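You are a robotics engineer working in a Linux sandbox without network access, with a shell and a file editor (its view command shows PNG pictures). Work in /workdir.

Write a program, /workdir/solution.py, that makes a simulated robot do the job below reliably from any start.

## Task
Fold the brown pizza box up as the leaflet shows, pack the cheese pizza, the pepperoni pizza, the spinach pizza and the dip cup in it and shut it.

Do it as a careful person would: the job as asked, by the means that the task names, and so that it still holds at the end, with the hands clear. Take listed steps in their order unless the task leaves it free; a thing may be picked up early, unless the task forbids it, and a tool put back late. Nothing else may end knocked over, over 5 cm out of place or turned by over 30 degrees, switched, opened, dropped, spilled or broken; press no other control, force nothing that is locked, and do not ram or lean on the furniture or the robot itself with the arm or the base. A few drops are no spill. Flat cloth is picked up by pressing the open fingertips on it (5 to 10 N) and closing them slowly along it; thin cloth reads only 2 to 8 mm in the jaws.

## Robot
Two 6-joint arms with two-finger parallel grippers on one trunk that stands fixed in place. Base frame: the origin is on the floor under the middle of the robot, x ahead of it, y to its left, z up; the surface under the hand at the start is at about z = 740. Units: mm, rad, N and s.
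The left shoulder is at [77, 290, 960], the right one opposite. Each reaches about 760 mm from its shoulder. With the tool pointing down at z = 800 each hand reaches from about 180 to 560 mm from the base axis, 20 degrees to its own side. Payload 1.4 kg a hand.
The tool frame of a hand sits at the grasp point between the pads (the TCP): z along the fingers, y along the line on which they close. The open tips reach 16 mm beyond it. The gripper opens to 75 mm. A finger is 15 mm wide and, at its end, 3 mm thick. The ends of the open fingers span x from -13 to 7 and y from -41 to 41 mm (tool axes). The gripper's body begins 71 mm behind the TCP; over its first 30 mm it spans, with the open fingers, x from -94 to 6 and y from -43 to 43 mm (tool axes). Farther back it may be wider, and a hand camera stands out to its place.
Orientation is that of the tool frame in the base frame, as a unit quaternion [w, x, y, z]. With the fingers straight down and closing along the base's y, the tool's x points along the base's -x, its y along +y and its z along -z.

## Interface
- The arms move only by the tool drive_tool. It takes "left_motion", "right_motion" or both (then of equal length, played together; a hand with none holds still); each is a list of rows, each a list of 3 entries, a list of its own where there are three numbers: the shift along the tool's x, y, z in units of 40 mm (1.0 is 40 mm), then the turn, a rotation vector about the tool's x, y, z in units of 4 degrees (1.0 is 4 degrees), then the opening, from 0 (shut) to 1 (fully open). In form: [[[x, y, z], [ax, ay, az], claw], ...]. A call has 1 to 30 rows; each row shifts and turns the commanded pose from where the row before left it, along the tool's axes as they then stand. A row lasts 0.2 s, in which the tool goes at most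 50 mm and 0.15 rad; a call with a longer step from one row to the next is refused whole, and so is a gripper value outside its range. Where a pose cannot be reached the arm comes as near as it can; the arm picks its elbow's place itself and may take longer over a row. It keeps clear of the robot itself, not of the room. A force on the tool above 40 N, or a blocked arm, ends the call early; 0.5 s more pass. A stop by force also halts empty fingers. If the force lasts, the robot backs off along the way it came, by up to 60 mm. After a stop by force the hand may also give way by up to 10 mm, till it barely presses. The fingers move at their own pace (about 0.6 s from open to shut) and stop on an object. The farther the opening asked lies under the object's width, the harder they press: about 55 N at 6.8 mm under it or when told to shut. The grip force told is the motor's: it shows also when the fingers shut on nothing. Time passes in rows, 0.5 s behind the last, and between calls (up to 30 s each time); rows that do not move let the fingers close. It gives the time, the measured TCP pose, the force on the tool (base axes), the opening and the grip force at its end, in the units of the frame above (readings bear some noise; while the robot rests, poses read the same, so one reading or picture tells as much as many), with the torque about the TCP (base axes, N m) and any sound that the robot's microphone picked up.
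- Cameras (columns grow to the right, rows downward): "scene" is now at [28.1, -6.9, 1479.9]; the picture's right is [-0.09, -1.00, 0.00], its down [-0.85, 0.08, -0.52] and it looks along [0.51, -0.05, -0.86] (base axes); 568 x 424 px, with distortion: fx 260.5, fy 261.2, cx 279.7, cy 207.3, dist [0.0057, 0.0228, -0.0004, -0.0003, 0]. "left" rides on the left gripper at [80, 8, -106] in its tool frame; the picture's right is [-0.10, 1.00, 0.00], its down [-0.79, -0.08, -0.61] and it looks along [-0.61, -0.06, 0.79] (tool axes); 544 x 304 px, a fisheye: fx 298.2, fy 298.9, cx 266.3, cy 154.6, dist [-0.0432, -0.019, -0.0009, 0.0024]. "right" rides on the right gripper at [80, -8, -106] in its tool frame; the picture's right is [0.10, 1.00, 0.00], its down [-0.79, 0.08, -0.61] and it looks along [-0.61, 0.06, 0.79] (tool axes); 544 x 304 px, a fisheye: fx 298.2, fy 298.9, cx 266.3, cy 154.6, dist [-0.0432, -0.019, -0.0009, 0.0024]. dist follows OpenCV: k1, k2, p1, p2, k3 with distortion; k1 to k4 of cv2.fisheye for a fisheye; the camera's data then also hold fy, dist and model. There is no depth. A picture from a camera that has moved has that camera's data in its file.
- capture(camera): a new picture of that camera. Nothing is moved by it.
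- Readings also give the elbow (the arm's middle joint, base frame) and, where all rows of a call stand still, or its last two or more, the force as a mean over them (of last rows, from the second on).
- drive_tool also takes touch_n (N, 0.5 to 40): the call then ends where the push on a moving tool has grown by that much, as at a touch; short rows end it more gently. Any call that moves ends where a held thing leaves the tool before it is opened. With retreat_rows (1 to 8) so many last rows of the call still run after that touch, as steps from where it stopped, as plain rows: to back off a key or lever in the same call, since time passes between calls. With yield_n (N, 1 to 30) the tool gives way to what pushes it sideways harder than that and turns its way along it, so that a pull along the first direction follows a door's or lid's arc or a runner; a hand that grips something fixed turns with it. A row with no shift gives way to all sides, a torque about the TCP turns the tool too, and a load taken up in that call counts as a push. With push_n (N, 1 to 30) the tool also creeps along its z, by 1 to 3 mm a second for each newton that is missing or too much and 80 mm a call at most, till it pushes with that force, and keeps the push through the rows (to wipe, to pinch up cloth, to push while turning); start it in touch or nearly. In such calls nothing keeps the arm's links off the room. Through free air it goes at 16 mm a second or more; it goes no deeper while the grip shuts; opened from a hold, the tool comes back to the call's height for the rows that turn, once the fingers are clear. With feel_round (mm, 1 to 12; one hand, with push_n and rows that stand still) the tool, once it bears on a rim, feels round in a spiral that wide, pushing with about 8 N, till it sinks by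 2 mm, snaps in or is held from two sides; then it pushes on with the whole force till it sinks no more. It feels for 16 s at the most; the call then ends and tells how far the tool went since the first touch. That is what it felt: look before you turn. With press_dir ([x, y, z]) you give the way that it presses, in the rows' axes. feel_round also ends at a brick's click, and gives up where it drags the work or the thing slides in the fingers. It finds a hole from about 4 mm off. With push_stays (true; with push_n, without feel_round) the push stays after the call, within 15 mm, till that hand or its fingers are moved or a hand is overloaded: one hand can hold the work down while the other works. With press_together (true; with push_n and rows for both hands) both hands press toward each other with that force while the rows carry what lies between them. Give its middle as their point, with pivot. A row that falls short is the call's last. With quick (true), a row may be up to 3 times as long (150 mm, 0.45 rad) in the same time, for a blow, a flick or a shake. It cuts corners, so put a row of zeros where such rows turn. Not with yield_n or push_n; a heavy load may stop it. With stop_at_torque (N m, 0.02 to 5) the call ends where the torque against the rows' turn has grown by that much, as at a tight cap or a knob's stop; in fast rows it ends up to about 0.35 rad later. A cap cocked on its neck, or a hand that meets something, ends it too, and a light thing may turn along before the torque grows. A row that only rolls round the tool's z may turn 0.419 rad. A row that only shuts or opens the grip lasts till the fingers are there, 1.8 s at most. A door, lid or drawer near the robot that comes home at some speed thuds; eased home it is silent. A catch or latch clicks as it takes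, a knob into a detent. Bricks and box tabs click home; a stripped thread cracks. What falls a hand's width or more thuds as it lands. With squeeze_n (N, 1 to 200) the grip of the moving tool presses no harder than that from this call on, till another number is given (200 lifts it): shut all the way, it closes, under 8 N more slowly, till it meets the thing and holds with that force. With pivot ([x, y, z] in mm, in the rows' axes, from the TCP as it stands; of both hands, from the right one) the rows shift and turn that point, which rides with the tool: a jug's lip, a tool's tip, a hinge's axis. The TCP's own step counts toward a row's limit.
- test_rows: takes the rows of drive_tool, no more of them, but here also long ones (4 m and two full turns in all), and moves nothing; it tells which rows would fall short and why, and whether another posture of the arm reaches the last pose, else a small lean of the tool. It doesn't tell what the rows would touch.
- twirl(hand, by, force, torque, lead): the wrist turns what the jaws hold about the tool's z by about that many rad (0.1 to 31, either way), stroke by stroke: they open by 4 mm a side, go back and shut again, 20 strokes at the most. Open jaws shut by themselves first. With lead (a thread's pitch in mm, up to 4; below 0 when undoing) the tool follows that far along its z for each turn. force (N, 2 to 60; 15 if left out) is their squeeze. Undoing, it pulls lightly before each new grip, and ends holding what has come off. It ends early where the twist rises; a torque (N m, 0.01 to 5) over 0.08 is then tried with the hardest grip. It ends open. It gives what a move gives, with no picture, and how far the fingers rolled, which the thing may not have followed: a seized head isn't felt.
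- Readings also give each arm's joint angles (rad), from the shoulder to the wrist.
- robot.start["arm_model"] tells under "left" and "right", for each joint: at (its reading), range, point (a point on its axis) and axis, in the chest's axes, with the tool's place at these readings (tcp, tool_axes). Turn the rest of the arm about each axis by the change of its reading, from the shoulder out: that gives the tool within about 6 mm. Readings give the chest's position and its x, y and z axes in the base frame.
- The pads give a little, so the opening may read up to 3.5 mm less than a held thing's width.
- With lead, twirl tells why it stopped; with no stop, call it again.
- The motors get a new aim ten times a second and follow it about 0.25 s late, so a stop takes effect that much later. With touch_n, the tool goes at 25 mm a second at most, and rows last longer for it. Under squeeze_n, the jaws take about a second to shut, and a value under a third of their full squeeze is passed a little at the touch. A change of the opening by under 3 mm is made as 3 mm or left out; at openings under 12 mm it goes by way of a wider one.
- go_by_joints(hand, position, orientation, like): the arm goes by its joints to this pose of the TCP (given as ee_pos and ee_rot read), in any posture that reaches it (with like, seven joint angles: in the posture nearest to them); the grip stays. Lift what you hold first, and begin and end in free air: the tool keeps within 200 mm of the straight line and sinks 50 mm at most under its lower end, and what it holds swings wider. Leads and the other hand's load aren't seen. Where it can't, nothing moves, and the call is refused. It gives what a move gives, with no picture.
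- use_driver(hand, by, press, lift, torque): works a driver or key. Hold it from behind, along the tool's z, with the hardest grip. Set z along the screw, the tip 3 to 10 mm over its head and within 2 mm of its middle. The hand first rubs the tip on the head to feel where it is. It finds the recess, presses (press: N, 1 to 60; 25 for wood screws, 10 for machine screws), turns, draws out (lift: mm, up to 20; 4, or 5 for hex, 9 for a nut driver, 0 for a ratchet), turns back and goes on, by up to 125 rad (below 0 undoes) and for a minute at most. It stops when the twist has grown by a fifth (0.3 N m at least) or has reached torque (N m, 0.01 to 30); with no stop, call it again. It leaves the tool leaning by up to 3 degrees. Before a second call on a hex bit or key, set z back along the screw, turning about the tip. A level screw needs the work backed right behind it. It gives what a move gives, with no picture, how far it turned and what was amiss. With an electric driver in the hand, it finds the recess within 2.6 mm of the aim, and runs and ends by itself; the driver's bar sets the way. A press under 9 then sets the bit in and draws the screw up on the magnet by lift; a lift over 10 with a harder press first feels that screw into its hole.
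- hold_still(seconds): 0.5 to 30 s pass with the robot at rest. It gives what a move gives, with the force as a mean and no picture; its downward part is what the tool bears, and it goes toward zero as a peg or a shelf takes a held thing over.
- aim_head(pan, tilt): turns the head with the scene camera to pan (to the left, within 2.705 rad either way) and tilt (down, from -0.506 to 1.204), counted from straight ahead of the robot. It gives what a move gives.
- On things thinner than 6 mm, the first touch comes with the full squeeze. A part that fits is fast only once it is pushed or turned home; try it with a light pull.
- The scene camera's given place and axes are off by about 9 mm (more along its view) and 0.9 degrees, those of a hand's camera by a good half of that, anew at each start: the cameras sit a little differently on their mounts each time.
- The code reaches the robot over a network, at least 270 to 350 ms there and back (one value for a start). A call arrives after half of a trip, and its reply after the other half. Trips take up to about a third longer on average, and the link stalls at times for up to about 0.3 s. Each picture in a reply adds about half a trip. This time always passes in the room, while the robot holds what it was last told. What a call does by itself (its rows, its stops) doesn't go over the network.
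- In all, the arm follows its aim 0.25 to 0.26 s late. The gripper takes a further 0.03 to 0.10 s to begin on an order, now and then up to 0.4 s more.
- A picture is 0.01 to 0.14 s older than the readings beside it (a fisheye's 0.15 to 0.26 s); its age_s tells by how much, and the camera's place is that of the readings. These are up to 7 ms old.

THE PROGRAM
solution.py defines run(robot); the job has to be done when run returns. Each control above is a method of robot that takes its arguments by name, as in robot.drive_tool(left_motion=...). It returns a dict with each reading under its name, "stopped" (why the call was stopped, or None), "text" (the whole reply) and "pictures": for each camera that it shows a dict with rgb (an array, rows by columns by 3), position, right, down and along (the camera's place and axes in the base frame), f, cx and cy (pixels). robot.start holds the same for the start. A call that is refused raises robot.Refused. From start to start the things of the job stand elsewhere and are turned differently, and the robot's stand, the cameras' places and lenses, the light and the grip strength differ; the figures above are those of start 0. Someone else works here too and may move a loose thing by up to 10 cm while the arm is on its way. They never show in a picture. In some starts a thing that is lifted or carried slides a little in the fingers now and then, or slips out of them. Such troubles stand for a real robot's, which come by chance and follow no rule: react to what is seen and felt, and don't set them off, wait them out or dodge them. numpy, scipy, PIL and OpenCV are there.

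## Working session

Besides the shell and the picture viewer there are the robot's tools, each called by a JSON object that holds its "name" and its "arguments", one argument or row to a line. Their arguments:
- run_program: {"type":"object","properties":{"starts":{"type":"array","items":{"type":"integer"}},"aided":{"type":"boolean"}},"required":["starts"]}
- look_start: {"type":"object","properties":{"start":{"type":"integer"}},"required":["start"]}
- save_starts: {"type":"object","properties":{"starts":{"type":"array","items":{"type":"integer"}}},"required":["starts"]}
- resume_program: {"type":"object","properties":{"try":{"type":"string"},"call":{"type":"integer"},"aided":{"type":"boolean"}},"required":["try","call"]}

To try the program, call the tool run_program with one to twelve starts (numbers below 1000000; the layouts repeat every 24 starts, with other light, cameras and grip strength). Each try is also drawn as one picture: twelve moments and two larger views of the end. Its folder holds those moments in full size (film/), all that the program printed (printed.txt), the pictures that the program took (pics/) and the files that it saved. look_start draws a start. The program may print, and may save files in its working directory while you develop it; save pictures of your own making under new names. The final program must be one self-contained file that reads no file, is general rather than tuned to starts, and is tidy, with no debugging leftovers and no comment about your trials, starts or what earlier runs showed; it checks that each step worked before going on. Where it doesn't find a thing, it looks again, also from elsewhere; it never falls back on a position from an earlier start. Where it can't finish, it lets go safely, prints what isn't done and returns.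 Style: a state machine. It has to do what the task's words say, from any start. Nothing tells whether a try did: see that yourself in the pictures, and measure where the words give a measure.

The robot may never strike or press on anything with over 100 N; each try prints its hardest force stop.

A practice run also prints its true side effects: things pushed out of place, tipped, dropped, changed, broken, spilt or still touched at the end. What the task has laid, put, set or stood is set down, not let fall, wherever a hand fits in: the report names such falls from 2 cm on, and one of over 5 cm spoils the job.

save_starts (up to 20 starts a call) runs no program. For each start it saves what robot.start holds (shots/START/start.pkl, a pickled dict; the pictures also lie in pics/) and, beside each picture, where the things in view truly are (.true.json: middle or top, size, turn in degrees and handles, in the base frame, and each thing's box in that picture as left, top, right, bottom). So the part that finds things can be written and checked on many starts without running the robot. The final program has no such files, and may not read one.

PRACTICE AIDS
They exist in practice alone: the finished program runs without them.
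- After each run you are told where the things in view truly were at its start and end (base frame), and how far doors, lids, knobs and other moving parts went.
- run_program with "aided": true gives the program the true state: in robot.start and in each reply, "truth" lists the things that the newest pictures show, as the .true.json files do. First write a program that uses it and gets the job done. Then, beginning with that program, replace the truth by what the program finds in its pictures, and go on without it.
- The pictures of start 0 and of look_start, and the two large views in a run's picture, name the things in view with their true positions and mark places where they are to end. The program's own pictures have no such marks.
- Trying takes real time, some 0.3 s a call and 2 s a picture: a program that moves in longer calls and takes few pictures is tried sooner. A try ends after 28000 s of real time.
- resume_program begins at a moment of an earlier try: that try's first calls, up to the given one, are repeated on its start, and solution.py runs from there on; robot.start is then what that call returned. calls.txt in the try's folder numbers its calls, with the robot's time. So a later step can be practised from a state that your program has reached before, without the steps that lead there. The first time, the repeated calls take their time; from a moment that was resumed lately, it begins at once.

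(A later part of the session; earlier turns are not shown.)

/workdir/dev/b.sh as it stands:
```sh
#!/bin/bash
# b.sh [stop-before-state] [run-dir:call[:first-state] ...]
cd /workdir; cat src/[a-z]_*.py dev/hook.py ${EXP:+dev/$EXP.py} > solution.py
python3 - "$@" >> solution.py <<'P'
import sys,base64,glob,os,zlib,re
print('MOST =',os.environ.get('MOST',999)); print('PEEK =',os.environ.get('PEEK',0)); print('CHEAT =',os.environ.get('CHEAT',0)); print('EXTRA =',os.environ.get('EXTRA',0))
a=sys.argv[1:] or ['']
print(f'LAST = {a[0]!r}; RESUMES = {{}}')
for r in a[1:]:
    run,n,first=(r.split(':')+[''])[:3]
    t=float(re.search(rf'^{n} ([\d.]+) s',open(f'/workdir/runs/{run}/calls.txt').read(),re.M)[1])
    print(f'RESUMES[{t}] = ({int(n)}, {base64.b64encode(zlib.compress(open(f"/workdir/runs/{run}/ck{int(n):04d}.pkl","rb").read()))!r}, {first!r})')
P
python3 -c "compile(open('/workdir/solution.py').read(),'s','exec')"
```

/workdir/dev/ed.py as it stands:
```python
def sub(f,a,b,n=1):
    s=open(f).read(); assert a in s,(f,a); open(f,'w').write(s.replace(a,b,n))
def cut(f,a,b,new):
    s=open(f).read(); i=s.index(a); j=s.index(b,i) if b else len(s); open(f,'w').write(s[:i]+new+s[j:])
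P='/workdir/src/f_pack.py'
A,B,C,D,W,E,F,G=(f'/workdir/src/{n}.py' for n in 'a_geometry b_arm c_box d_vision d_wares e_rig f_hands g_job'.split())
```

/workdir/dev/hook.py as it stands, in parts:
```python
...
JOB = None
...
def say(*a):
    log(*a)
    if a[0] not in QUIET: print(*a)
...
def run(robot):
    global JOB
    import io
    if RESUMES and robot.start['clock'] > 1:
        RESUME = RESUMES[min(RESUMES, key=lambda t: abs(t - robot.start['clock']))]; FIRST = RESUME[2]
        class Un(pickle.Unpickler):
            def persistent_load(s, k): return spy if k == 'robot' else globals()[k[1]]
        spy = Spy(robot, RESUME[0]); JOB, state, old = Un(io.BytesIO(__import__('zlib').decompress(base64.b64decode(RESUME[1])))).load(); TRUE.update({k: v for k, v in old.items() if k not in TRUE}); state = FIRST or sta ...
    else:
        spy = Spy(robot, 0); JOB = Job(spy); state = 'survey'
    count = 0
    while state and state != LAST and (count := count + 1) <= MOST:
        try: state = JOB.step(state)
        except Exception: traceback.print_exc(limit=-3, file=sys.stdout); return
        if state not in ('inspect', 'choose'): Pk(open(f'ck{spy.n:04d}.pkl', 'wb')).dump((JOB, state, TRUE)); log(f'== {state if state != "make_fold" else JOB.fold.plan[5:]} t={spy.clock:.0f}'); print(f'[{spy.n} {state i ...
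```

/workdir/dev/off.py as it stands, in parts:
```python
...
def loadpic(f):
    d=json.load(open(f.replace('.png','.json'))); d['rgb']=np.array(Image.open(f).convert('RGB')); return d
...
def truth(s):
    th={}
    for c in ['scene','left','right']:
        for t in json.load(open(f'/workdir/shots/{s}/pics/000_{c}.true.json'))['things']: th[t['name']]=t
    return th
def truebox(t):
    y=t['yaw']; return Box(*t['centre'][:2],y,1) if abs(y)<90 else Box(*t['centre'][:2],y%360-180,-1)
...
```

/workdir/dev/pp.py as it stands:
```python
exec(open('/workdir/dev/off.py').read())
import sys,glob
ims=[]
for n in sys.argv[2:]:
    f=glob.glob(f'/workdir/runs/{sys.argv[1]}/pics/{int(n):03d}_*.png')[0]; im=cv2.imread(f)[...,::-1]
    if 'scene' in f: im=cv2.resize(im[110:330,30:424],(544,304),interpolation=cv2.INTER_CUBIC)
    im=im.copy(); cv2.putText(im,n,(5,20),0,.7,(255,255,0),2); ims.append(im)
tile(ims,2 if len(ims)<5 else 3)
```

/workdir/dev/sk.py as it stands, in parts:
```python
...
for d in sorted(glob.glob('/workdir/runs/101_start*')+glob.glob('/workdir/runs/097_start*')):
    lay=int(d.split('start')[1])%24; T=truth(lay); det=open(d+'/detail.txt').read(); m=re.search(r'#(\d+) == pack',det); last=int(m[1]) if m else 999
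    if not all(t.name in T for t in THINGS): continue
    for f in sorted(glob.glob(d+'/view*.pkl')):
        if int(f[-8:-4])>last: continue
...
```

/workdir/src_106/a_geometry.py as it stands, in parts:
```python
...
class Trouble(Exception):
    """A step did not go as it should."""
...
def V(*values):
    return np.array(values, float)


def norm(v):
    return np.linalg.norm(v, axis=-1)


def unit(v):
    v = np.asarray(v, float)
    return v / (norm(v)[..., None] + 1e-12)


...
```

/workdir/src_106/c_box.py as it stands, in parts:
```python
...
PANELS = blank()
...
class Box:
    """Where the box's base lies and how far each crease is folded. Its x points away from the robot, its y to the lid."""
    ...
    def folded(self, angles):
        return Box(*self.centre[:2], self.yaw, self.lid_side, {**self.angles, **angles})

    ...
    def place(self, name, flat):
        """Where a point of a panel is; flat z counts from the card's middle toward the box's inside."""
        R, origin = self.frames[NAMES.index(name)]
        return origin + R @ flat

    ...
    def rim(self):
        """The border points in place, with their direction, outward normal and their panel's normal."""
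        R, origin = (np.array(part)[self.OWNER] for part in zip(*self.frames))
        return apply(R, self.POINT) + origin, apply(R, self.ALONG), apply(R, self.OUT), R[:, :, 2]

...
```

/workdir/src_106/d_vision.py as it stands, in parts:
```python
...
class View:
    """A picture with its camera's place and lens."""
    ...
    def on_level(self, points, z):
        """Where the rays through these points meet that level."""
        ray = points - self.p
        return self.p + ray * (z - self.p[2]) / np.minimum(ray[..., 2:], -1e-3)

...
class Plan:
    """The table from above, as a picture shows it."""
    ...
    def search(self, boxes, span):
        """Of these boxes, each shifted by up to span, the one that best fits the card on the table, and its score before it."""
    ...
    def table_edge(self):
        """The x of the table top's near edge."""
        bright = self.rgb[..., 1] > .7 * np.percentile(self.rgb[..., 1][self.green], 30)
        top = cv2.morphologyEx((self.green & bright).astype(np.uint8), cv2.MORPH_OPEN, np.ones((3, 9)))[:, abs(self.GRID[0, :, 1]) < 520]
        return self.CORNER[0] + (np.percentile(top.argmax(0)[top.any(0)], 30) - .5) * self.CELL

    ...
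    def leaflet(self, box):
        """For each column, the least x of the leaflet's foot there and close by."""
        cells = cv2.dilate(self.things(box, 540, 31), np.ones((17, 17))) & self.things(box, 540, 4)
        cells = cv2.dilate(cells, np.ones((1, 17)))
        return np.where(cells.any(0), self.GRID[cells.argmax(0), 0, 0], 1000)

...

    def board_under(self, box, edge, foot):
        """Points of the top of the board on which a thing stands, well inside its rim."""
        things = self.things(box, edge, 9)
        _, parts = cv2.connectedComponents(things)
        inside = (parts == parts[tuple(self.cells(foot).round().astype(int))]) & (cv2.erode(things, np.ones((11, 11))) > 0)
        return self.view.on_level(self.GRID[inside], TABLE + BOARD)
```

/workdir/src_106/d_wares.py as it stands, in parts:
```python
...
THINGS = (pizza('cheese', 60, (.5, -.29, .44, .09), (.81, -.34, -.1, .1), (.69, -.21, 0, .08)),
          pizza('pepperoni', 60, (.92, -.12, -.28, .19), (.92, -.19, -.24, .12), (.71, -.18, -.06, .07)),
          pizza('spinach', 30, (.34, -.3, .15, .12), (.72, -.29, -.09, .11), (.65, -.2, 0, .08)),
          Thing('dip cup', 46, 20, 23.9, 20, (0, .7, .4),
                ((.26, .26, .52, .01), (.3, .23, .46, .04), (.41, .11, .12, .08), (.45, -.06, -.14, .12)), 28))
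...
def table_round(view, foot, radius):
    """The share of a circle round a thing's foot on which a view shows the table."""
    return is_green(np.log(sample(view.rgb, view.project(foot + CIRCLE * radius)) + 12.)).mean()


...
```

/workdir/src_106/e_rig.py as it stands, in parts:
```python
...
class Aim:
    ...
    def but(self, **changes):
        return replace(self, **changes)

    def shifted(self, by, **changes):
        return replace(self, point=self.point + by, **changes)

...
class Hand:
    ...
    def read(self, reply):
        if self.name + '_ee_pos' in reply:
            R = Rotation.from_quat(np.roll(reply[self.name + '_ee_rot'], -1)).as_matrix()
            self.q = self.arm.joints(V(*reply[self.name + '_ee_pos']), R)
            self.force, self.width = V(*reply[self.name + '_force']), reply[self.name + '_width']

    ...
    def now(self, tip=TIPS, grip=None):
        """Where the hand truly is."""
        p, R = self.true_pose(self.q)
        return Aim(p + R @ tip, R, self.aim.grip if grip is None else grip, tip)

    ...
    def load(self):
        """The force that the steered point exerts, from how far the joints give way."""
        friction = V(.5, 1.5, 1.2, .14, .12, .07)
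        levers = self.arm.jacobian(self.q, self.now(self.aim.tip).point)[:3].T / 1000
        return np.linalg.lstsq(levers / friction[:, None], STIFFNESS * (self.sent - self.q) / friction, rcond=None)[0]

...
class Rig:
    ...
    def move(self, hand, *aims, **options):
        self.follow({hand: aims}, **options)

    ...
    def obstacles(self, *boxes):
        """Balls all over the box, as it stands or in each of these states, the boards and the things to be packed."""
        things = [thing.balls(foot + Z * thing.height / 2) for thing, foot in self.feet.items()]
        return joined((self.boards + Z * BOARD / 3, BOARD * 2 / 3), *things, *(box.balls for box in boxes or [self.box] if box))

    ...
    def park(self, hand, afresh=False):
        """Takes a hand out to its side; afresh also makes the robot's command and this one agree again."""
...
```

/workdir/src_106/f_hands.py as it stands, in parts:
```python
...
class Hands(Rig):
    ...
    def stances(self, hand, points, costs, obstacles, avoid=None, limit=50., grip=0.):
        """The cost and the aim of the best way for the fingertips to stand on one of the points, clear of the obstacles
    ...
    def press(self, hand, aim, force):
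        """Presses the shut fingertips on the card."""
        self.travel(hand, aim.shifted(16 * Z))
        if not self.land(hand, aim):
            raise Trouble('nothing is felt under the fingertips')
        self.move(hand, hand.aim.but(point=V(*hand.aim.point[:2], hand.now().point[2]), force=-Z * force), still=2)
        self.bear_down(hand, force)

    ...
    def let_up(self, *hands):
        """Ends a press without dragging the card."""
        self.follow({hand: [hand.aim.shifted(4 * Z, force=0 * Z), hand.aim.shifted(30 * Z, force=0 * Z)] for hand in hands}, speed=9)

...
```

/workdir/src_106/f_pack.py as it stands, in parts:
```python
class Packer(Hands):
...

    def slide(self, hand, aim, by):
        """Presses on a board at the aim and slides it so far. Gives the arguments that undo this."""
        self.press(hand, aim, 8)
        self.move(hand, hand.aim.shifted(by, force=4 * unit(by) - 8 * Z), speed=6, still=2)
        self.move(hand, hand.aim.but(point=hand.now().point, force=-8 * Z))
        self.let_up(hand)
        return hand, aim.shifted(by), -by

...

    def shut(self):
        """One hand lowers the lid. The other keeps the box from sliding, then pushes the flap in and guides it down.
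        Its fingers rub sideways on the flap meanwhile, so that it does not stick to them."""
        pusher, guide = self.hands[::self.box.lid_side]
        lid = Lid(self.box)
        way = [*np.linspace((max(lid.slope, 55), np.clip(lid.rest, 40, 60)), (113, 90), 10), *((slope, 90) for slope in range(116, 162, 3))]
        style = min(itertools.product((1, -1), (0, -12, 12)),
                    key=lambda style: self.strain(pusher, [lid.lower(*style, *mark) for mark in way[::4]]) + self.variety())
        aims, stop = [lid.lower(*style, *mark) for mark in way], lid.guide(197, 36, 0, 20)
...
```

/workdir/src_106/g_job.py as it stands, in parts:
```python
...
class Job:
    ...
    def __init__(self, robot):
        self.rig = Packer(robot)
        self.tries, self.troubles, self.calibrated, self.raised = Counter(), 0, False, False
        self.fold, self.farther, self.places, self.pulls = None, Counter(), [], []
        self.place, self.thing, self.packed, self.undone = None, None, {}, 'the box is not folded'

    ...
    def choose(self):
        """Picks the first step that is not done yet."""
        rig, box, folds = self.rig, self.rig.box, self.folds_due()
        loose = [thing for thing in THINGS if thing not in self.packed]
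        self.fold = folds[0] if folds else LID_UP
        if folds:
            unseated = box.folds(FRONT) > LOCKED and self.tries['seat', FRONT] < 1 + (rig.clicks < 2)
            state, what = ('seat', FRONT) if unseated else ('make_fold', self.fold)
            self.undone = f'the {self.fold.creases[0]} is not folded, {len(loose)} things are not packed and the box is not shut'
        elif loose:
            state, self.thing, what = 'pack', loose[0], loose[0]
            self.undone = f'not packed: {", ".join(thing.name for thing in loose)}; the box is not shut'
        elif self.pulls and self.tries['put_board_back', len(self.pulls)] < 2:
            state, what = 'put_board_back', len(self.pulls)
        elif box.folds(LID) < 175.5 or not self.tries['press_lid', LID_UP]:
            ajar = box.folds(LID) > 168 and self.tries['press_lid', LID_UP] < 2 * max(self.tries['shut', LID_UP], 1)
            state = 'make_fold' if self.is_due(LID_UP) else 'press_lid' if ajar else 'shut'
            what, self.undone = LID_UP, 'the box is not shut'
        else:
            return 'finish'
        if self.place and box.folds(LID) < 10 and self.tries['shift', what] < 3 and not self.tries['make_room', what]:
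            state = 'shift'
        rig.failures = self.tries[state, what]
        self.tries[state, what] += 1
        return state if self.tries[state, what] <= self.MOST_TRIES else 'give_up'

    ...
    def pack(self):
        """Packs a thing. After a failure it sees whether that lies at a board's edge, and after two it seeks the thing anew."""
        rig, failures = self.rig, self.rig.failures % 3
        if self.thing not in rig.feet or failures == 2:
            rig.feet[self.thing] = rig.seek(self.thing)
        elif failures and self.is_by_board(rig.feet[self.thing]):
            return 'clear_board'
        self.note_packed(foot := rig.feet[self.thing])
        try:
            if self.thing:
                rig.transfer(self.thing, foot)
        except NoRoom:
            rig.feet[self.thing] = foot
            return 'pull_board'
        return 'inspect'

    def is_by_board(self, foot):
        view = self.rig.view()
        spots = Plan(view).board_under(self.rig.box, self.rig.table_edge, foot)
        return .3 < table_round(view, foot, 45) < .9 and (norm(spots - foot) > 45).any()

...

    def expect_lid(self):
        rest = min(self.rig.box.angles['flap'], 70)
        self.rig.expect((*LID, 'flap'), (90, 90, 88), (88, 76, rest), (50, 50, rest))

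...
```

```bash
cd /workdir && python3 - <<'Q'
exec(open('dev/ed.py').read())
cut(D,'    def board_under(self','''        return self.view.on_level(self.GRID[inside]''','''    def board_near(self, box, edge, point, reach):
        """Points of the top of the nearest board within that reach of a point, well inside its rim."""
        things = self.things(box, edge, 9) * (self.GRID[..., 0] < self.leaflet(box))
        count, parts = cv2.connectedComponents(things)
        inside = cv2.erode(things, np.ones((11, 11))) > 0
        inside &= np.bincount(parts[inside], minlength=count)[parts] > 60
        distances = np.where(inside, norm(self.GRID - point), np.inf)
        inside &= (parts == parts.flat[distances.argmin()]) & (distances.min() < reach)
''')
cut(P,'    def slide(self','    def shut(self','''    def slide(self, hand, spots, best, by):
        """Presses on a board, at one of these spots near the best place, and slides it so far."""
        outward = by * (by @ (best - hand.arm.base) > 0)
        costs = norm(spots - best) / 10 + np.where(cdist(spots, list(self.feet.values())).min(1) < 45, np.inf, 0)
        _, aim = self.stances(hand, spots + outward, costs, self.obstacles(), limit=15)
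        if aim is None:
            raise Trouble('no place to press on the board')
        self.press(hand, aim.shifted(-outward), 8)
        self.move(hand, hand.aim.shifted(by, force=4 * unit(by) - 8 * Z), speed=6, still=2)
        self.move(hand, hand.aim.but(point=hand.now().point, force=-8 * Z))
        self.let_up(hand)

''')
sub(G,'self.places, self.pulls =','self.places, self.homes =')
sub(G,'''        elif self.pulls and self.tries['put_board_back', len(self.pulls)] < 2:
            state, what = 'put_board_back', len(self.pulls)
''','''        elif self.homes:
            state, what = 'put_board_back', len(self.homes)
''')
sub(G,"elif failures and self.is_by_board(rig.feet[self.thing]):","elif failures and self.is_at_edge(rig.feet[self.thing]):")
cut(G,'    def is_by_board(self','    def expect_lid(self','''    def is_at_edge(self, foot):
        view = self.rig.view()
        return .3 < table_round(view, foot, 45) < .9 and len(Plan(view).board_near(self.rig.box, self.rig.table_edge, foot, 60))

    def board(self, point, reach):
        """The hand nearest to a point, and spots all over the board within that reach of it."""
        rig = self.rig
        for hand in rig.hands:
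            rig.park(hand)
        spots = Plan(rig.view()).board_near(rig.box, rig.table_edge, point, reach)
        if not len(spots):
            raise Trouble('the board is not found')
        return min(rig.hands, key=lambda hand: norm(point - hand.arm.base)), spots

    def draw_board(self, hand, spots, by):
        """Draws a board so far, in line with the thing to be packed, and notes where it lay at first."""
        if all(norm(spots.mean(0) - home) > 250 for home in self.homes):
            self.homes.append(spots.mean(0))
        self.rig.slide(hand, spots, self.rig.feet[self.thing] + 100 * unit(by), by)
        return 'inspect'

    def pull_board(self):
        """Draws a board nearer with a thing that is out of reach."""
        hand, spots = self.board(foot := self.rig.feet[self.thing], 45)
        toward = (hand.arm.base - foot) * [1, 1, 0]
        if norm(toward) < 620:
            raise Trouble(f'the {self.thing.name} cannot be taken where it lies')
        return self.draw_board(hand, spots, 70 * unit(toward))

    def clear_board(self):
        """Draws a board away from a thing that lies half on it or hard by it."""
        hand, spots = self.board(foot := self.rig.feet[self.thing], 60)
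        away = (spots - foot)[np.argsort(abs(norm(spots - foot) - 55))[:40]].mean(0) * [1, 1, 0]
        return self.draw_board(hand, spots, 35 * unit(away))

    def put_board_back(self):
        """Slides a board toward where it lay at first, till it is seen there or has had its tries."""
        if self.rig.failures < 8:
            hand, spots = self.board(self.homes[-1], 220)
            off = self.homes[-1] - spots.mean(0)
            say('board', self.homes[-1], off, len(spots))
            if norm(off) > 18:
                self.rig.slide(hand, spots, spots.mean(0), off * min(.85, 60 / norm(off)))
                return 'inspect'
        else:
            print('Not done: a board is not back in its place.')
        self.homes.pop()
        return 'choose'

''')
sub('/workdir/dev/hook.py',"JOB.__dict__.setdefault('pulls', []); JOB.__dict__.setdefault('raised', False)","JOB.__dict__.setdefault('homes', []); JOB.__dict__.setdefault('raised', True)")
Q
grep -n "board_under\|pulls\|\.pull(" src/*.py; grep -n "def on_level" -A 8 src/d_vision.py; cat dev/off.py | head -30
```

```text
src/f_hands.py:443:            pulls = 4.3 * unit(np.gradient(points, axis=0))
src/f_hands.py:444:            plans[hand] = [hand.aim.but(point=point, force=pull - 10 * Z) for point, pull in zip(points, pulls)]
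58:    def on_level(self, points, z):
59-        """Where the rays through these points meet that level."""
60-        ray = points - self.p
61-        return self.p + ray * (z - self.p[2]) / np.minimum(ray[..., 2:], -1e-3)
62-
63-    def anchor(self, old, new):
64-        """Moves the camera along with the box, where that turns out to lie elsewhere."""
65-        turn = rot(Z, new.yaw - old.yaw)
66-        self.p, self.R = new.centre + turn @ (self.p - old.centre), turn @ self.R
import json, glob, pickle, time, os
from PIL import Image
for f in sorted(glob.glob('/workdir/src/[a-z]_*.py')): exec(open(f).read())
np.set_printoptions(precision=1, suppress=True, linewidth=200)
def loadpic(f):
    d=json.load(open(f.replace('.png','.json'))); d['rgb']=np.array(Image.open(f).convert('RGB')); return d
def start(s): return pickle.load(open(f'/workdir/shots/{s}/start.pkl','rb'))
def truth(s):
    th={}
    for c in ['scene','left','right']:
        for t in json.load(open(f'/workdir/shots/{s}/pics/000_{c}.true.json'))['things']: th[t['name']]=t
    return th
def truebox(t):
    y=t['yaw']; return Box(*t['centre'][:2],y,1) if abs(y)<90 else Box(*t['centre'][:2],y%360-180,-1)
def draw(v,box,sc=2):
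    im=cv2.resize(v.rgb,None,fx=sc,fy=sc,interpolation=cv2.INTER_CUBIC); idx,pt,n,backed=v.outline(box); uv=v.project(pt)
    for p,k in zip(uv,backed): cv2.circle(im,(int((p[0]+.5)*sc),int((p[1]+.5)*sc)),1,(0,255,255) if k else (255,0,255),-1)
    return im
def tile(ims,cols,f='/tmp/m.png'):
    ims=list(ims); h=max(i.shape[0] for i in ims); w=max(i.shape[1] for i in ims); W=np.zeros((h*((len(ims)+cols-1)//cols),w*cols,3),np.uint8)
    for k,i in enumerate(ims): W[k//cols*h:k//cols*h+i.shape[0],k%cols*w:k%cols*w+i.shape[1]]=i
    Image.fromarray(W).save(f)
```

```bash
cd /workdir && cat > dev/bd.py <<'Q'
exec(open('/workdir/dev/off.py').read())
def say(*a): pass
import re
for d in sorted(glob.glob('/workdir/runs/10[56]_start*')):
    lay=int(d.split('start')[1])%24
    boards=[]
    for c in ['scene','left','right']:
        for t in json.load(open(f'/workdir/shots/{lay}/pics/000_{c}.true.json'))['things']:
            if t['name']=='serving board' and all(norm(V(*t['centre'])-b)>5 for b in boards): boards.append(V(*t['centre']))
    fs=sorted(glob.glob(d+'/pics/*_scene.png'),key=lambda f:int(f.split('/')[-1].split('_')[0]))
    box0=truebox(truth(lay)['brown pizza box']); out=[]
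    for b in boards:
        res=[]
        for f,box in ((fs[1],box0),(fs[-1],Box(2000,0,0,1))):
            v=View(loadpic(f)); pl=Plan(v); edge=pl.table_edge()
            if box is not box0:
                box=pl.search([Box(420,-90*box0.lid_side,0,box0.lid_side).folded(dict.fromkeys(PANELS,90)|{'base':0})],130)[1]
            sp=pl.board_near(box,edge,b,220); res.append((len(sp),(sp.mean(0)-b)[:2] if len(sp) else None))
        out.append(f'{b[:2]} n {res[0][0]} {res[1][0]} off {res[0][1]} moved {res[1][1]-res[0][1] if res[0][0] and res[1][0] else None}')
    print(lay,' | '.join(out))
Q
OMP_NUM_THREADS=1 python3 dev/bd.py
```

```text
0 
1 
2 
3 [ 450. -296.] n 154 307 off [12.5 25.1] moved [-31.1 -15. ]
4 
5 
6 [471. 478.] n 287 392 off [ 11.7 -17.2] moved [-13.9  12.2] | [ 539. -324.] n 485 486 off [18.2 -7.6] moved [-0.2  0. ]
7 
8 [482. 532.] n 318 426 off [30.6 -3.7] moved [-16.   -4.2]
9 
10 [435. 467.] n 466 464 off [  7.6 -27.2] moved [ 0.1 -0.3] | [ 450. -408.] n 399 406 off [ 13.7 -15.3] moved [ 0.1 -0.2]
11 [563. 494.] n 258 330 off [  7.7 -19.6] moved [-9.1 11.8] | [ 531. -372.] n 251 340 off [9.5 4.7] moved [-17.7   4. ]
12 [523. 505.] n 284 403 off [29.9 -9.2] moved [-16.8   7.5] | [ 539. -383.] n 346 348 off [15.2 11.7] moved [0.6 0.5]
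13 [440. 404.] n 298 404 off [17.4 -1.9] moved [-8.4 13. ]
14 
15 [394. 340.] n 265 378 off [-4.5  9.4] moved [21.   9.1]
16 [487. 450.] n 285 329 off [ 13.9 -16.7] moved [-6.9  8. ]
17 
18 [364. 323.] n 294 477 off [12.9 -3.7] moved [-27.3   1.5] | [ 453. -451.] n 390 397 off [ 6.5 -2.7] moved [-0.6  0. ]
19 
20 
21 
22 [402. 532.] n 313 408 off [-17.2 -18.3] moved [ 4.1 17.5]
23 [520. 405.] n 241 345 off [-14.5  -6.5] moved [22.2  8.4]
```

```bash
cd /workdir && python3 - <<'Q'
exec(open('dev/ed.py').read())
cut(D,'''        things = self.things(box, edge, 9) * (self.GRID''','''        distances = np.where(inside''','''        things = cv2.morphologyEx(self.things(box, edge, 2), cv2.MORPH_CLOSE, np.ones((9, 9))) * (self.GRID[..., 0] < self.leaflet(box))
        _, parts, sizes, _ = cv2.connectedComponentsWithStats(cv2.erode(things, np.ones((11, 11))))
        inside = (parts > 0) & (sizes[parts, cv2.CC_STAT_AREA] > 60)
''')
s=open('dev/bd.py').read()
s=s.replace('''    fs=sorted''','''    T=truth(lay)
    if len(boards)<2 and all(t.name in T for t in THINGS): boards=[(V(*T[a]['centre'])+V(*T[b]['centre']))/2 for a,b in (('cheese pizza','spinach pizza'),('pepperoni pizza','dip cup'))]
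    fs=sorted''')
open('dev/bd.py','w').write(s)
Q
OMP_NUM_THREADS=1 python3 dev/bd.py
```

```text
0 [479.  375.5] n 412 412 off [-4.1  1.9] moved [ 0.2 -0.3] | [ 464.  -400.5] n 335 345 off [-4.  26.8] moved [-0.6 -0.7]
1 [444.  480.5] n 507 520 off [11.  -8.6] moved [ 0.8 -0.6] | [ 501.5 -372.5] n 416 423 off [4.8 3.8] moved [ 0.1 -0.6]
2 [632.5 330. ] n 420 423 off [10.3 13.2] moved [-0.4  0. ] | [ 545. -413.] n 326 330 off [10.5 12. ] moved [-0.3  0.5]
3 [441.5 551. ] n 286 287 off [-14.4  -7.7] moved [-0.6 -0.4] | [ 450. -296.] n 301 307 off [-14.6  14.1] moved [-0.1 -0. ]
4 [508.5 411. ] n 406 404 off [31.7 22.7] moved [-1.  -0.2] | [ 546.  -468.5] n 447 449 off [11.8  1.5] moved [-0.3  0.4]
5 [654.  431.5] n 405 393 off [20.4  2.2] moved [-0.5 -0.7] | [ 508.5 -452. ] n 397 410 off [15.5 -6.7] moved [ 0.8 -1. ]
6 [471. 478.] n 394 392 off [ 2.1 -1.2] moved [-0.3  0.1] | [ 539. -324.] n 489 486 off [22.3 -3.4] moved [-0.5 -0.3]
7 [455.5 517.5] n 426 420 off [-2.7  0. ] moved [-0.4 -0.1] | [ 590.  -309.5] n 444 444 off [-8.4 10.3] moved [-0.4  0.1]
8 [482.5 532.5] n 431 426 off [18.7 -4.3] moved [-0.6 -0.2] | [ 558. -372.] n 443 445 off [-2.  -3.4] moved [-0.1  0.2]
9 [570.5 491. ] n 537 539 off [15.1 -1.3] moved [-0.  -0.2] | [ 506.  -427.5] n 324 332 off [ 18.1 -10.7] moved [-0.2 -0.2]
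10 [435. 467.] n 466 464 off [ 11.5 -23.3] moved [ 0.1 -0.3] | [ 450. -408.] n 399 406 off [ 17.6 -11.4] moved [ 0.1 -0.2]
11 [563. 494.] n 346 330 off [ 2.3 -3.1] moved [ 0.2 -0.8] | [ 531. -372.] n 334 340 off [-4.5 13.6] moved [ 0.3 -1. ]
12 [523. 505.] n 404 403 off [17.2  2.6] moved [-0.2 -0.3] | [ 539. -383.] n 346 348 off [19.1 15.6] moved [0.6 0.5]
13 [440.  403.5] n 392 404 off [12.7 14.9] moved [0.3 0.6] | [ 475.  -516.5] n 459 457 off [2.3 8.6] moved [0.4 0.7]
14 [623.  318.5] n 482 471 off [-13.5  10.6] moved [-0.1 -0.2] | [ 496.5 -499. ] n 370 370 off [-21.9  19.8] moved [0. 0.]
15 [394. 340.] n 373 378 off [20.2 22.2] moved [0.2 0.2] | [ 399.5 -517.5] n 411 418 off [20.5 18.4] moved [ 0.1 -1. ]
16 [487.5 450. ] n 341 329 off [10.5 -4.7] moved [-0.1 -0. ] | [ 633.5 -406. ] n 382 377 off [11.3  5.7] moved [-0.1 -0. ]
17 [724. 428.] n 468 445 off [6.5 4.1] moved [-7.2 -1.8] | [ 628.5 -457. ] n 336 332 off [7.9 7.2] moved [ 0.7 -0.6]
18 [364. 323.] n 479 477 off [-10.4   1.8] moved [ 0. -0.] | [ 453. -451.] n 390 397 off [10.4  1.3] moved [-0.6  0. ]
19 [473.5 334.5] n 324 313 off [-6.8 -5.9] moved [-0.1  0.2] | [ 519.5 -471. ] n 350 354 off [-16.5   1.7] moved [-0.8 -1.2]
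20 [626. 311.] n 385 387 off [-24.7   0.2] moved [0.3 0.3] | [ 558.5 -441.5] n 385 396 off [-43.1  24.4] moved [-0.8 -0.4]
21 [445.5 407.5] n 420 419 off [-6.4 18.2] moved [-0.3 -0.1] | [ 467.5 -470. ] n 455 452 off [ 0.3 15.8] moved [0.6 0.2]
22 [401.5 532.5] n 410 408 off [-8.9  2.6] moved [0.3 0.1] | [ 416. -422.] n 358 364 off [8. 9.] moved [-0.4 -0.7]
23 [520.  405.5] n 345 345 off [11.9  5.1] moved [-0.3  0.2] | [ 484.5 -516.5] n 292 302 off [ 0.1 13.5] moved [-0.2 -0.1]
```

```bash
cd /workdir && dev/b.sh make_fold 090_start17:635:pack 092_start1220:651:clear_board && grep -n "LAST" solution.py | cut -c1-80; head -5 runs/092_start1220/detail.txt; head -3 runs/092_start1220/printed.txt; grep -c TRUE runs/090_start17/detail.txt runs/092_start1220/detail.txt
```

```text
2377:    while state and state != LAST and (count := count + 1) <= MOST:
2385:LAST = 'make_fold'; RESUMES = {}
#651 == clear_board t=0
#654 land l aim [ 189.4 -228.5   17. ] off [-0.   0.6  4.4] f [0. 0. 0.] load [ 1.5 -0.3 -6.1] F [-0.3  0.6  2.8] w 0.1 
#655 land l aim [ 189.4 -228.5   11. ] off [-0.1  0.5  3.5] f [0. 0. 0.] load [ 1.2 -0.2 -4.9] F [-1.  -0.6  2.8] w 0.1 
#656 land l aim [ 189.4 -228.5    9.3] off [-0.4  0.7  3.9] f [0. 0. 0.] load [ 1.3 -0.3 -5.4] F [0.1 0.1 1.6] w 0.1 
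#657 land l aim [ 189.4 -228.5    7.6] off [-0.3  0.1  3.4] f [0. 0. 0.] load [ 0.8 -0.1 -4.4] F [-0.3 -0.1  2.4] w 0.1 
[651 clear_board] [667 pack] [692 pack] [713 put_board_back] [727 lid] got 37/38 1/0
[763 shut] runs/090_start17/detail.txt:36
runs/092_start1220/detail.txt:2
```

{"name": "resume_program", "arguments": {
  "try": "090_start17",
  "call": 635,
  "aided": true
}}

```text
start 17: the program ran to its end; ended at 2228 s after 185 calls; force stops 1, the hardest at 40 N; side effects: none; picture: runs/107_start17/film.png
truly, at the start (base frame, mm): brown pizza box middle [476.0, -64.0, 741.0], turned -14.0 degrees; cheese pizza middle [675.0, 439.0, 760.0], turned -103.0 degrees; brown pizza box inside top [476.0, -62.0, 743.0], turned -14.0 degrees; pepperoni pizza middle [669.0, -486.0, 760.0], turned 94.0 degrees; spinach pizza middle [773.0, 417.0, 760.0], turned -23.0 degrees; dip cup middle [588.0, -428.0, 762.0], turned 54.0 degrees; brown pizza box inner wall middle [433.0, -234.0, 741.0], turned to 0.0 degrees (shut 90.0, open 0.0); brown pizza box left lid wing middle [431.0, 194.0, 741.0], turned to 0.0 degrees (shut 90.0, open 0.0); brown pizza box wall top middle [440.0, -208.0, 741.0], turned to -0.0 degrees (shut 90.0, open 0.0); brown pizza box left front ear middle [334.0, -155.0, 741.0], turned to -0.0 degrees (shut 90.0, open 0.0); brown pizza box lid flap middle [560.0, 273.0, 741.0], turned to 0.0 degrees (shut 90.0, open 0.0); brown pizza box front wall middle [446.0, -181.0, 741.0], turned to -0.0 degrees (shut 90.0, open 0.0)
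truly, at the end (base frame, mm): brown pizza box middle [424.0, -82.0, 741.0], turned -3.0 degrees; cheese pizza middle [464.0, -48.0, 751.0], turned 161.0 degrees; brown pizza box inside top [424.0, -80.0, 743.0], turned -3.0 degrees; pepperoni pizza middle [466.0, -113.0, 751.0], turned 175.0 degrees; spinach pizza middle [380.0, -42.0, 751.0], turned -138.0 degrees; dip cup middle [383.0, -120.0, 753.0], turned 54.0 degrees; brown pizza box lid flap middle [440.0, 255.0, 758.0], turned to 59.8 degrees (shut 90.0, open 0.0); serving board middle [634.0, -462.0, 746.0], turned 53.0 degrees; brown pizza box wall top middle [419.0, -175.0, 790.0], turned to 79.5 degrees (shut 90.0, open 0.0); brown pizza box front wall middle [419.0, -179.0, 766.0], turned to 89.5 degrees (shut 90.0, open 0.0); brown pizza box inner wall middle [419.0, -172.0, 767.0], turned to 99.5 degrees (shut 90.0, open 0.0); brown pizza box left lid wing middle [352.0, 161.0, 760.0], turned to 101.0 degrees (shut 90.0, open 0.0)
truly, parts that move: brown pizza box inner wall turns from 90 (shut) to 0 (open) degrees: 0 at the start, 0 to 110.6 on the way, 99.5 at the end; brown pizza box left lid wing turns from 90 (shut) to 0 (open) degrees: 0 at the start, -0.2 to 168.2 on the way, 101 at the end; brown pizza box wall top turns from 90 (shut) to 0 (open) degrees: -0 at the start, -0 to 98.5 on the way, 79.5 at the end; brown pizza box left front ear turns from 90 (shut) to 0 (open) degrees: -0 at the start, -58.3 to 148 on the way, 89.6 at the end; brown pizza box lid flap turns from 90 (shut) to 0 (open) degrees: 0 at the start, 0 to 102.5 on the way, 59.8 at the end; brown pizza box front wall turns from 90 (shut) to 0 (open) degrees: -0 at the start, -0.1 to 90.6 on the way, 89.5 at the end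; brown pizza box lid turns from 90 (shut) to 0 (open) degrees: 0 at the start, 0 to 0.9 on the way, 0 at the end; brown pizza box right lid wing turns from 90 (shut) to 0 (open) degrees: 0 at the start, 0 to 172 on the way, 103.4 at the end
[635 pull_board] [652 shift] [674 pack] [675 pull_board] [688 pack] [713 pack] pack: a move ended early: stopped in row 5 (right hand): the held thing left the tool; the commanded pose is now the measured one
[737 pack] [738 clear_board] [753 pack] [777 put_board_back] board [ 629.3 -448.4  752. ] [-11.1  23.3  -0. ] 336
[790 put_board_back] board [ 629.3 -448.4  752. ] [-7.5  9.3  0. ] 325
[791 put_board_back] board [730.8 425.1 752. ] [102.   19.2   0. ] 462
[804 put_board_back] board [730.8 425.1 752. ] [48.2  7.1 -0. ] 465
[819 put_board_back] board [730.8 425.1 752. ] [14.4  2.   0. ] 468
[820 lid]
```

```bash
cd /workdir && grep -E "slide|press|bear_down|==|error" runs/107_start17/detail.txt | cut -c1-190; grep -c "passed its limit" runs/090_start17/printed.txt; grep "passed its limit" runs/090_start17/printed.txt | cut -c1-200
```

```text
#635 == pull_board t=1863
#647 press l aim [229.5 511.2  10.2] off [1.  1.2 0.1] f [ 0.  0. -8.] load [-3.1 -0.9 -6.7] F [7.6 2.1 4.8] w 0.0 
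#648 slide l aim [160.8 497.4  10.2] off [-3.2  0.7 -1.6] f [-3.9 -0.8 -8. ] load [-5.1 -1.6 -7.9] F [5.9 1.  4.2] w 0.0 
#649 slide l aim [157.6 498.1   8.5] off [1.  0.6 1.1] f [ 0.  0. -8.] load [-1.2 -0.4 -8.8] F [5.7 0.7 3.7] w 0.0 
#652 == shift t=1894
#659 press r aim [-0.   2.   1.3] off [-2.4  0.3 -0.5] f [  0.   0. -10.] load [ 0.4 -0.3 -9.2] F [0.4 1.7 9. ] w 0.0 
#666 press l aim [ 10.  260.    1.7] off [-3.9  2.5 -0.2] f [  0.   0. -10.] load [-0.3 -0.5 -9.6] F [ 2.8 -0.8  9.2] w 0.0 
#674 == pack t=1939
#675 == pull_board t=1939
#683 press l aim [175.2 500.   11.6] off [-4.1  2.2 -0.7] f [ 0.  0. -8.] load [-0.7 -1.1 -8. ] F [4.4 1.3 8.4] w 0.0 
#684 slide l aim [106.6 486.1  11.6] off [-3.2  1.6 -1.2] f [-3.9 -0.8 -8. ] load [-4.8 -1.8 -7.2] F [4.6 1.1 5.1] w 0.0 
#685 slide l aim [103.4 487.6  10.4] off [1.6 1.7 0.7] f [ 0.  0. -8.] load [-1.4 -0.7 -7.7] F [ 5.  -0.3  4.9] w 0.0 
#688 == pack t=1964
#713 == pack t=2021
#737 == pack t=2069
#738 == clear_board t=2069
#748 press r aim [ 242.7 -387.     9.7] off [ 2.8  0.2 -0.7] f [ 0.  0. -8.] load [-3.5  1.3 -5.9] F [ 5.7 -0.7  6.7] w 0.0 
#749 slide r aim [ 260.8 -416.9    9.7] off [-0.3 -2.8 -0.3] f [ 2.1 -3.4 -8. ] load [-0.4 -1.5 -5.8] F [-8.2  3.5  6. ] w 0.0 
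#750 slide r aim [ 260.5 -419.7    9.3] off [-0.1  1.6 -1.2] f [ 0.  0. -8.] load [-0.5 -0.4 -8.3] F [-1.8  2.4  7.2] w 0.0 
#753 == pack t=2095
#777 == put_board_back t=2149
#785 press r aim [ 230.3 -375.7    9.6] off [-3.4 -2.2 -1.1] f [ 0.  0. -8.] load [ 0.3  0.8 -8.2] F [ 5.8 -1.8  9.5] w 0.0 
#786 slide r aim [ 219.9 -356.4    9.6] off [ 0.3 -0.6 -1.5] f [-1.9  3.5 -8. ] load [-3.6  3.9 -5.5] F [ 7.1 -4.2  7.7] w 0.0 
#787 slide r aim [ 220.2 -356.9    8.1] off [ 0.8 -2.   0.1] f [ 0.  0. -8.] load [-1.1  0.7 -7.3] F [-0.6 -1.1  8.4] w 0.0 
#790 == put_board_back t=2172
#791 == put_board_back t=2172
#798 press l aim [179.2 500.4  12.2] off [ 1.2  0.3 -0.7] f [ 0.  0. -8.] load [-4.7 -0.7 -3.3] F [3.9 1.5 6.2] w 0.0 
#799 bear_down l aim [179.2 500.4  10.5] off [ 1.3 -0.   0.5] f [ 0.  0. -8.] load [-3.  -0.4 -5.5] F [-1.6  0.6  7.2] w 0.0 
#800 slide l aim [237.5 514.4  10.5] off [3.8 2.7 1.6] f [ 3.9  0.9 -8. ] load [-0.6 -0.3 -5.2] F [-8.1 -2.1  4.9] w 0.0 
#801 slide l aim [241.3 517.1  12.1] off [ 0.3  0.5 -0.7] f [ 0.  0. -8.] load [-2.9 -0.6 -5.8] F [-3.8 -0.3  6.4] w 0.0 
#804 == put_board_back t=2198
#813 press l aim [229.7 514.7  10.9] off [ 2.5  1.2 -1.1] f [ 0.  0. -8.] load [-7.4 -1.3 -2.4] F [6.4 2.  3.1] w 0.0 
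#814 bear_down l aim [229.7 514.7   8.3] off [2.4 0.5 1.1] f [ 0.  0. -8.] load [-4.2 -0.6 -5.7] F [-1.2 -0.2  6.1] w 0.0 
#815 slide l aim [270.3 522.7   8.3] off [1.6 0.1 1.6] f [ 3.9  0.8 -8. ] load [ 3.8  0.8 -8.9] F [-9.8 -2.1  7. ] w 0.0 
#816 slide l aim [272.  522.9   9.9] off [-0.4 -0.4 -0.8] f [ 0.  0. -8.] load [ 0.3  0.1 -8.6] F [-8.2 -1.   8. ] w 0.0 
#819 == put_board_back t=2226
#820 == lid t=2226
1
[326 wing] make_fold: a move ended early: stopped in row 18 (right hand): the force on the tool passed its limit at 40 N (the readings are from after the stop); the commanded pose is now the measured 
```

```bash
cd /workdir && for d in runs/09[3-9]_start* runs/10*_start*; do n=${d##*start}; if grep -q "passed its limit\|blocked" $d/printed.txt; then echo "$d lay $((n%24)): $(grep -o '\(\[[0-9]* [a-z_]*\] \)\?[a-z_]*: a move ended early: stopped in row [0-9]* ([a-z]* hand): the [a-z ]*\(limit\|blocked\)' $d/printed.txt | sed 's/a move ended early: stopped in//; s/the force on the tool passed its//' | tr '\n' ';')"; fi; done; ls runs/106_start4820/pics | grep png | sort -n | tr '\n' ' ' | sed 's/.png//g'
```

```text
runs/093_start2416 lay 16: make_fold:  row 8 (left hand):  limit;
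runs/097_start2402 lay 2: [591 wing] make_fold:  row 9 (left hand): the arm was blocked;
runs/097_start2408 lay 8: [940 lid] make_fold:  row 12 (left hand):  limit;
runs/098_start2410 lay 10: [190 probe] probe:  row 7 (left hand):  limit;
runs/101_start7215 lay 15: [524 wing] make_fold:  row 3 (left hand): the arm was blocked;
runs/101_start7220 lay 20: [148 side] make_fold:  row 12 (right hand):  limit;
runs/105_start4805 lay 5: make_fold:  row 7 (left hand):  limit;
runs/105_start4806 lay 6: make_fold:  row 6 (left hand):  limit;
runs/106_start4817 lay 17: put_board_back:  row 6 (left hand):  limit;put_board_back:  row 6 (left hand):  limit;
runs/106_start4820 lay 20: make_fold:  row 11 (right hand):  limit;make_fold:  row 6 (right hand): the arm was blocked;
000_left 000_right 000_scene 007_scene 008_scene 012_left 016_left 020_left 024_left 028_left 032_left 038_right 042_right 046_right 050_right 054_right 058_right 061_scene 062_scene 087_scene 111_scene 134_scene 142_scene 167_scene 170_left 175_right 185_scene 202_scene 205_left 210_right 219_scene 238_scene 241_left 245_left 268_scene 277_scene 301_scene 304_left 308_left 317_scene 332_scene 335_left 339_left 347_scene 362_scene 365_left 369_left 375_scene 398_scene 401_left 405_left 411_scene 427_scene 430_left 434_left 455_scene 461_scene 475_scene 478_right 482_left 489_scene 501_scene 504_left 508_right 531_scene 540_scene 553_scene 556_left 560_left 568_scene 585_scene 588_right 592_right 599_scene 623_scene 626_right 630_right 638_scene 648_scene 651_right 655_right 661_scene 676_scene 679_right 683_right 691_scene 708_scene 711_right 715_left 736_scene 742_scene 764_scene 767_right 771_left 780_scene 803_scene 806_right 810_right 819_scene 830_scene 833_right 837_right 841_left 844_left 853_scene 859_scene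 862_right 865_right 875_scene 881_scene 884_left 887_left 896_scene 902_scene 905_right 908_right 917_scene 923_scene 931_scene 953_scene 956_right 960_right 964_scene 984_scene 987_left 991_left 998_scene 1001_left 1005_left 
```

```bash
cd /workdir && grep -n "class Crease" -A 75 src/*.py | cut -d- -f3- | cut -c1-150; grep -n "def bend" -A 75 src/f_hands.py | cut -d- -f2-
```

```text
src/f_hands.py:12:class Crease:
    """The crease of a panel, across from a point of its free edge."""
    SPRING = .026    # N mm for each degree that it is bent from its rest and each mm of its length

    def __init__(self, box, name, spot):
        _, at, out, _ = PANELS[name]
        flat = box.folded({name: 0})
        self.name, self.width = name, (spot - at) @ out
        self.foot = flat.place(name, spot - out * self.width)
        self.out, self.up = flat.ways(name)
        self.length = np.ptp(PANELS[name][3] @ np.cross(out, Z)[:2])
        self.rest = box.angles[name]

    def along(self, angle):
        return self.out * np.cos(np.radians(angle)) + self.up * np.sin(np.radians(angle))

    def normal(self, angle):
        return self.along(angle + 90)

    def at(self, angle, radius, behind=0.):
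        return self.foot + self.along(angle) * radius - self.normal(angle) * behind

    def angle_of(self, point):
        return np.degrees(np.arctan2((point - self.foot) @ self.up, (point - self.foot) @ self.out)) % 360

    def moment(self, angle):
        """What it takes to bend it so far: it springs, and beyond a limit it also takes a set."""
        return self.SPRING * self.length * np.clip(angle - self.rest, 0, .4 * angle + 7)

    def scoop(self, sign, lean, end, hangs, pry):
        """Strokes by which the outer finger of the open hand takes a panel up and bends it over. A panel that lies on the table is
        first pried up by a push of so many newtons on its edge, so that the finger can get under it.
        A push away from the robot lifts the yielding arm by itself, so less lift is asked for there."""
        def aim(angle, under, push, shift=0 * Z, bears=1):
            grip = np.interp(angle, (55, 100), (1, .45))
            tip = V(4, 37.5 * grip * sign, 16)
            point = self.at(angle, self.width) - np.interp(angle, (35, 90), (under, 12)) * Z
            point = point if angle < 90 else self.at(angle, self.width - np.interp(angle, (90, 120), (12, 16)), 1.5)
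            level = np.interp(angle, (35, 60, 120, 145, 170), (push, *bend * V(1, 1, .74, .32)))
            level *= np.clip((angle - self.rest + 10) / 50, 0, 1) if self.rest > 30 else 1
            force = Z * np.interp(angle, (0, 10, 45, 100, 130, 170), (*lifts, 0, -.9 * bend, -1.6 * bend)) - self.out * level
            force = force * bears if point[2] > TABLE + .5 or hangs else V(*force[:2] * bears, -7)
            return Aim(point + shift, rot(self.out, lean) @ plumb(self.out, sign * Y, tip), grip, tip, force, springy=angle > 65)

        strokes, start, bend = [], self.rest * (self.rest > 15), 1.8 * self.length / self.width
        lifts = (1, 3, 1) if self.out @ X < -.5 else (3, 8, 7)
        if not start and not hangs:
            up = [aim(angle, 1.5, pry) for angle in range(5, 36, 5)]
            up += [aim(30, 1.5, 12), aim(25, 1.5, 4), aim(22, 1.5, 0, 15 * self.out, 0)]
            strokes = [[aim(0, 1.5, 0, 8 * self.out, 0)], [aim(0, 1.5, 6), aim(0, 1.5, .9 * pry)], up]
            start = 9
        under = 8 if hangs else min(1.5 + self.width * np.sin(np.radians(start)), 12)
        marks = [start] + [mark for mark in (40, 76, 96, 114, 125, 135, 145, 155) if start + 15 < mark < end - 5] + [end]
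        arcs = [[aim(angle, under, 10) for angle in np.linspace(a, b, int((b - a) / 6) + 2)[1:]] for a, b in zip(marks, marks[1:])]
        arcs[0][:1] = aim(start, under, 12).steps_to(arcs[0][0], 8)
        if end > 130:
            arcs.append([arcs[-1][-1].but(force=2.6 * bend * self.normal(end + 8), springy=False)])
        back = np.linspace(end, .6 * end - 18, 6)[1:]
        return [*strokes, [aim(start, under, 0, (12 + start / 20) * self.out, 0)], [aim(start, under, 12)], *arcs,
                [aim(angle, 12, 0, bears=max(2 - k, 0) / 3) for k, angle in enumerate(back)]
                + [aim(back[-1], 12, 0, 5 * self.out + 25 * Z, 0)]]

    def roll(self, sign, lean, first, end, rest, righting):
        """Strokes by which a hand takes an upright ear loosely between its fingers, from above, and rolls it round its crease.
        To spare the wrist's range, the hand stands aslant to the ear till that has reached the first angle.
        The roll pushes a loose side out, so the hand at last pinches the ear and draws the side in by so many degrees."""
        down = np.cross(self.out, self.up) * -np.sign(np.cross(self.out, self.up)[2])

        def aim(angle, grip=.2, pushes=1):
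            slant = np.clip(first - angle, 0, 48)
            R = lean @ frame(down, sign * self.along(angle + slant))
            play = max(6 - slant / 25 - 10 * abs(R[:, 2] @ self.normal(angle)) / (R[:, 2] @ down), 0)
            return Aim(self.at(angle, 38, -play * pushes) + 9.5 * down, R, grip + .25 * np.tan(np.radians(slant)), V(2, 0, 6), squeeze=10)

        way = [aim(angle) for angle in np.linspace(self.rest, end, 20)[1:]]
        way[-1] = way[-1].but(force=self.normal(end) * self.moment(end) / 38, exact=True)
509:    def bend(self, hand, strokes, stance, press, dwell, far_enough=lambda tip: False, more=0.):
        """One hand presses the card down; the other makes its strokes on a panel till its fingertip has gone far enough, with so many
        newtons more than planned where the card springs. It dwells before the last stroke, which lets the panel go."""
        holder, first, offset, slips = self.other(hand), strokes[0][0].but(force=0 * Z), 0 * Z, 0
        self.park(hand)
        self.unsettle(3, 1)
        self.press(holder, stance, press)
        self.expect_box()
        self.travel(hand, first.shifted(22 * Z))
        if strokes[0][0].force[2] < 0 and self.land(hand, first):
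            offset = (hand.now(first.tip).point[2] - TABLE) * Z
        for stroke in strokes[:-1]:
            aims = [aim.shifted(offset, force=aim.force + more * aim.springy * unit(aim.force * [1, 1, 0])) for aim in stroke]
            self.work(hand, aims, speed=5, squeeze_n=stroke[-1].squeeze)
            peek(hand, 'stroke')
            tip = hand.now(hand.aim.tip).point
            if hand.aim.springy and far_enough(tip):
                break
            ahead = (tip - hand.aim.point) @ unit(hand.aim.force * [1, 1, 0])
            more += .15 * (np.clip(ahead, 0, 12) - ahead) * hand.aim.springy
            slips = (slips + 1) * (ahead > 20)
            if slips > 1 or ahead > 45:
                self.work(hand, [hand.aim.but(force=0 * Z)], speed=10)
                raise Trouble('the finger has slipped off the card')
        for _ in range(2 * hand.aim.exact):
            self.work(hand, [hand.aim.shifted(.8 * np.clip(aims[-1].point - hand.now(hand.aim.tip).point, -8, 8))], speed=3, still=2)
        peek(hand, 'over', 0)
        self.wait(dwell)
        self.work(hand, strokes[-1], speed=10, squeeze_n=strokes[-1][-1].squeeze)
        self.assume()
        self.park(hand)
        self.let_up(holder)
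```

```bash
cd /workdir && python3 dev/pp.py 106_start4820 238 268 277 301 332 362 585 623 648 676 708 736
```

```text
(no output)
```

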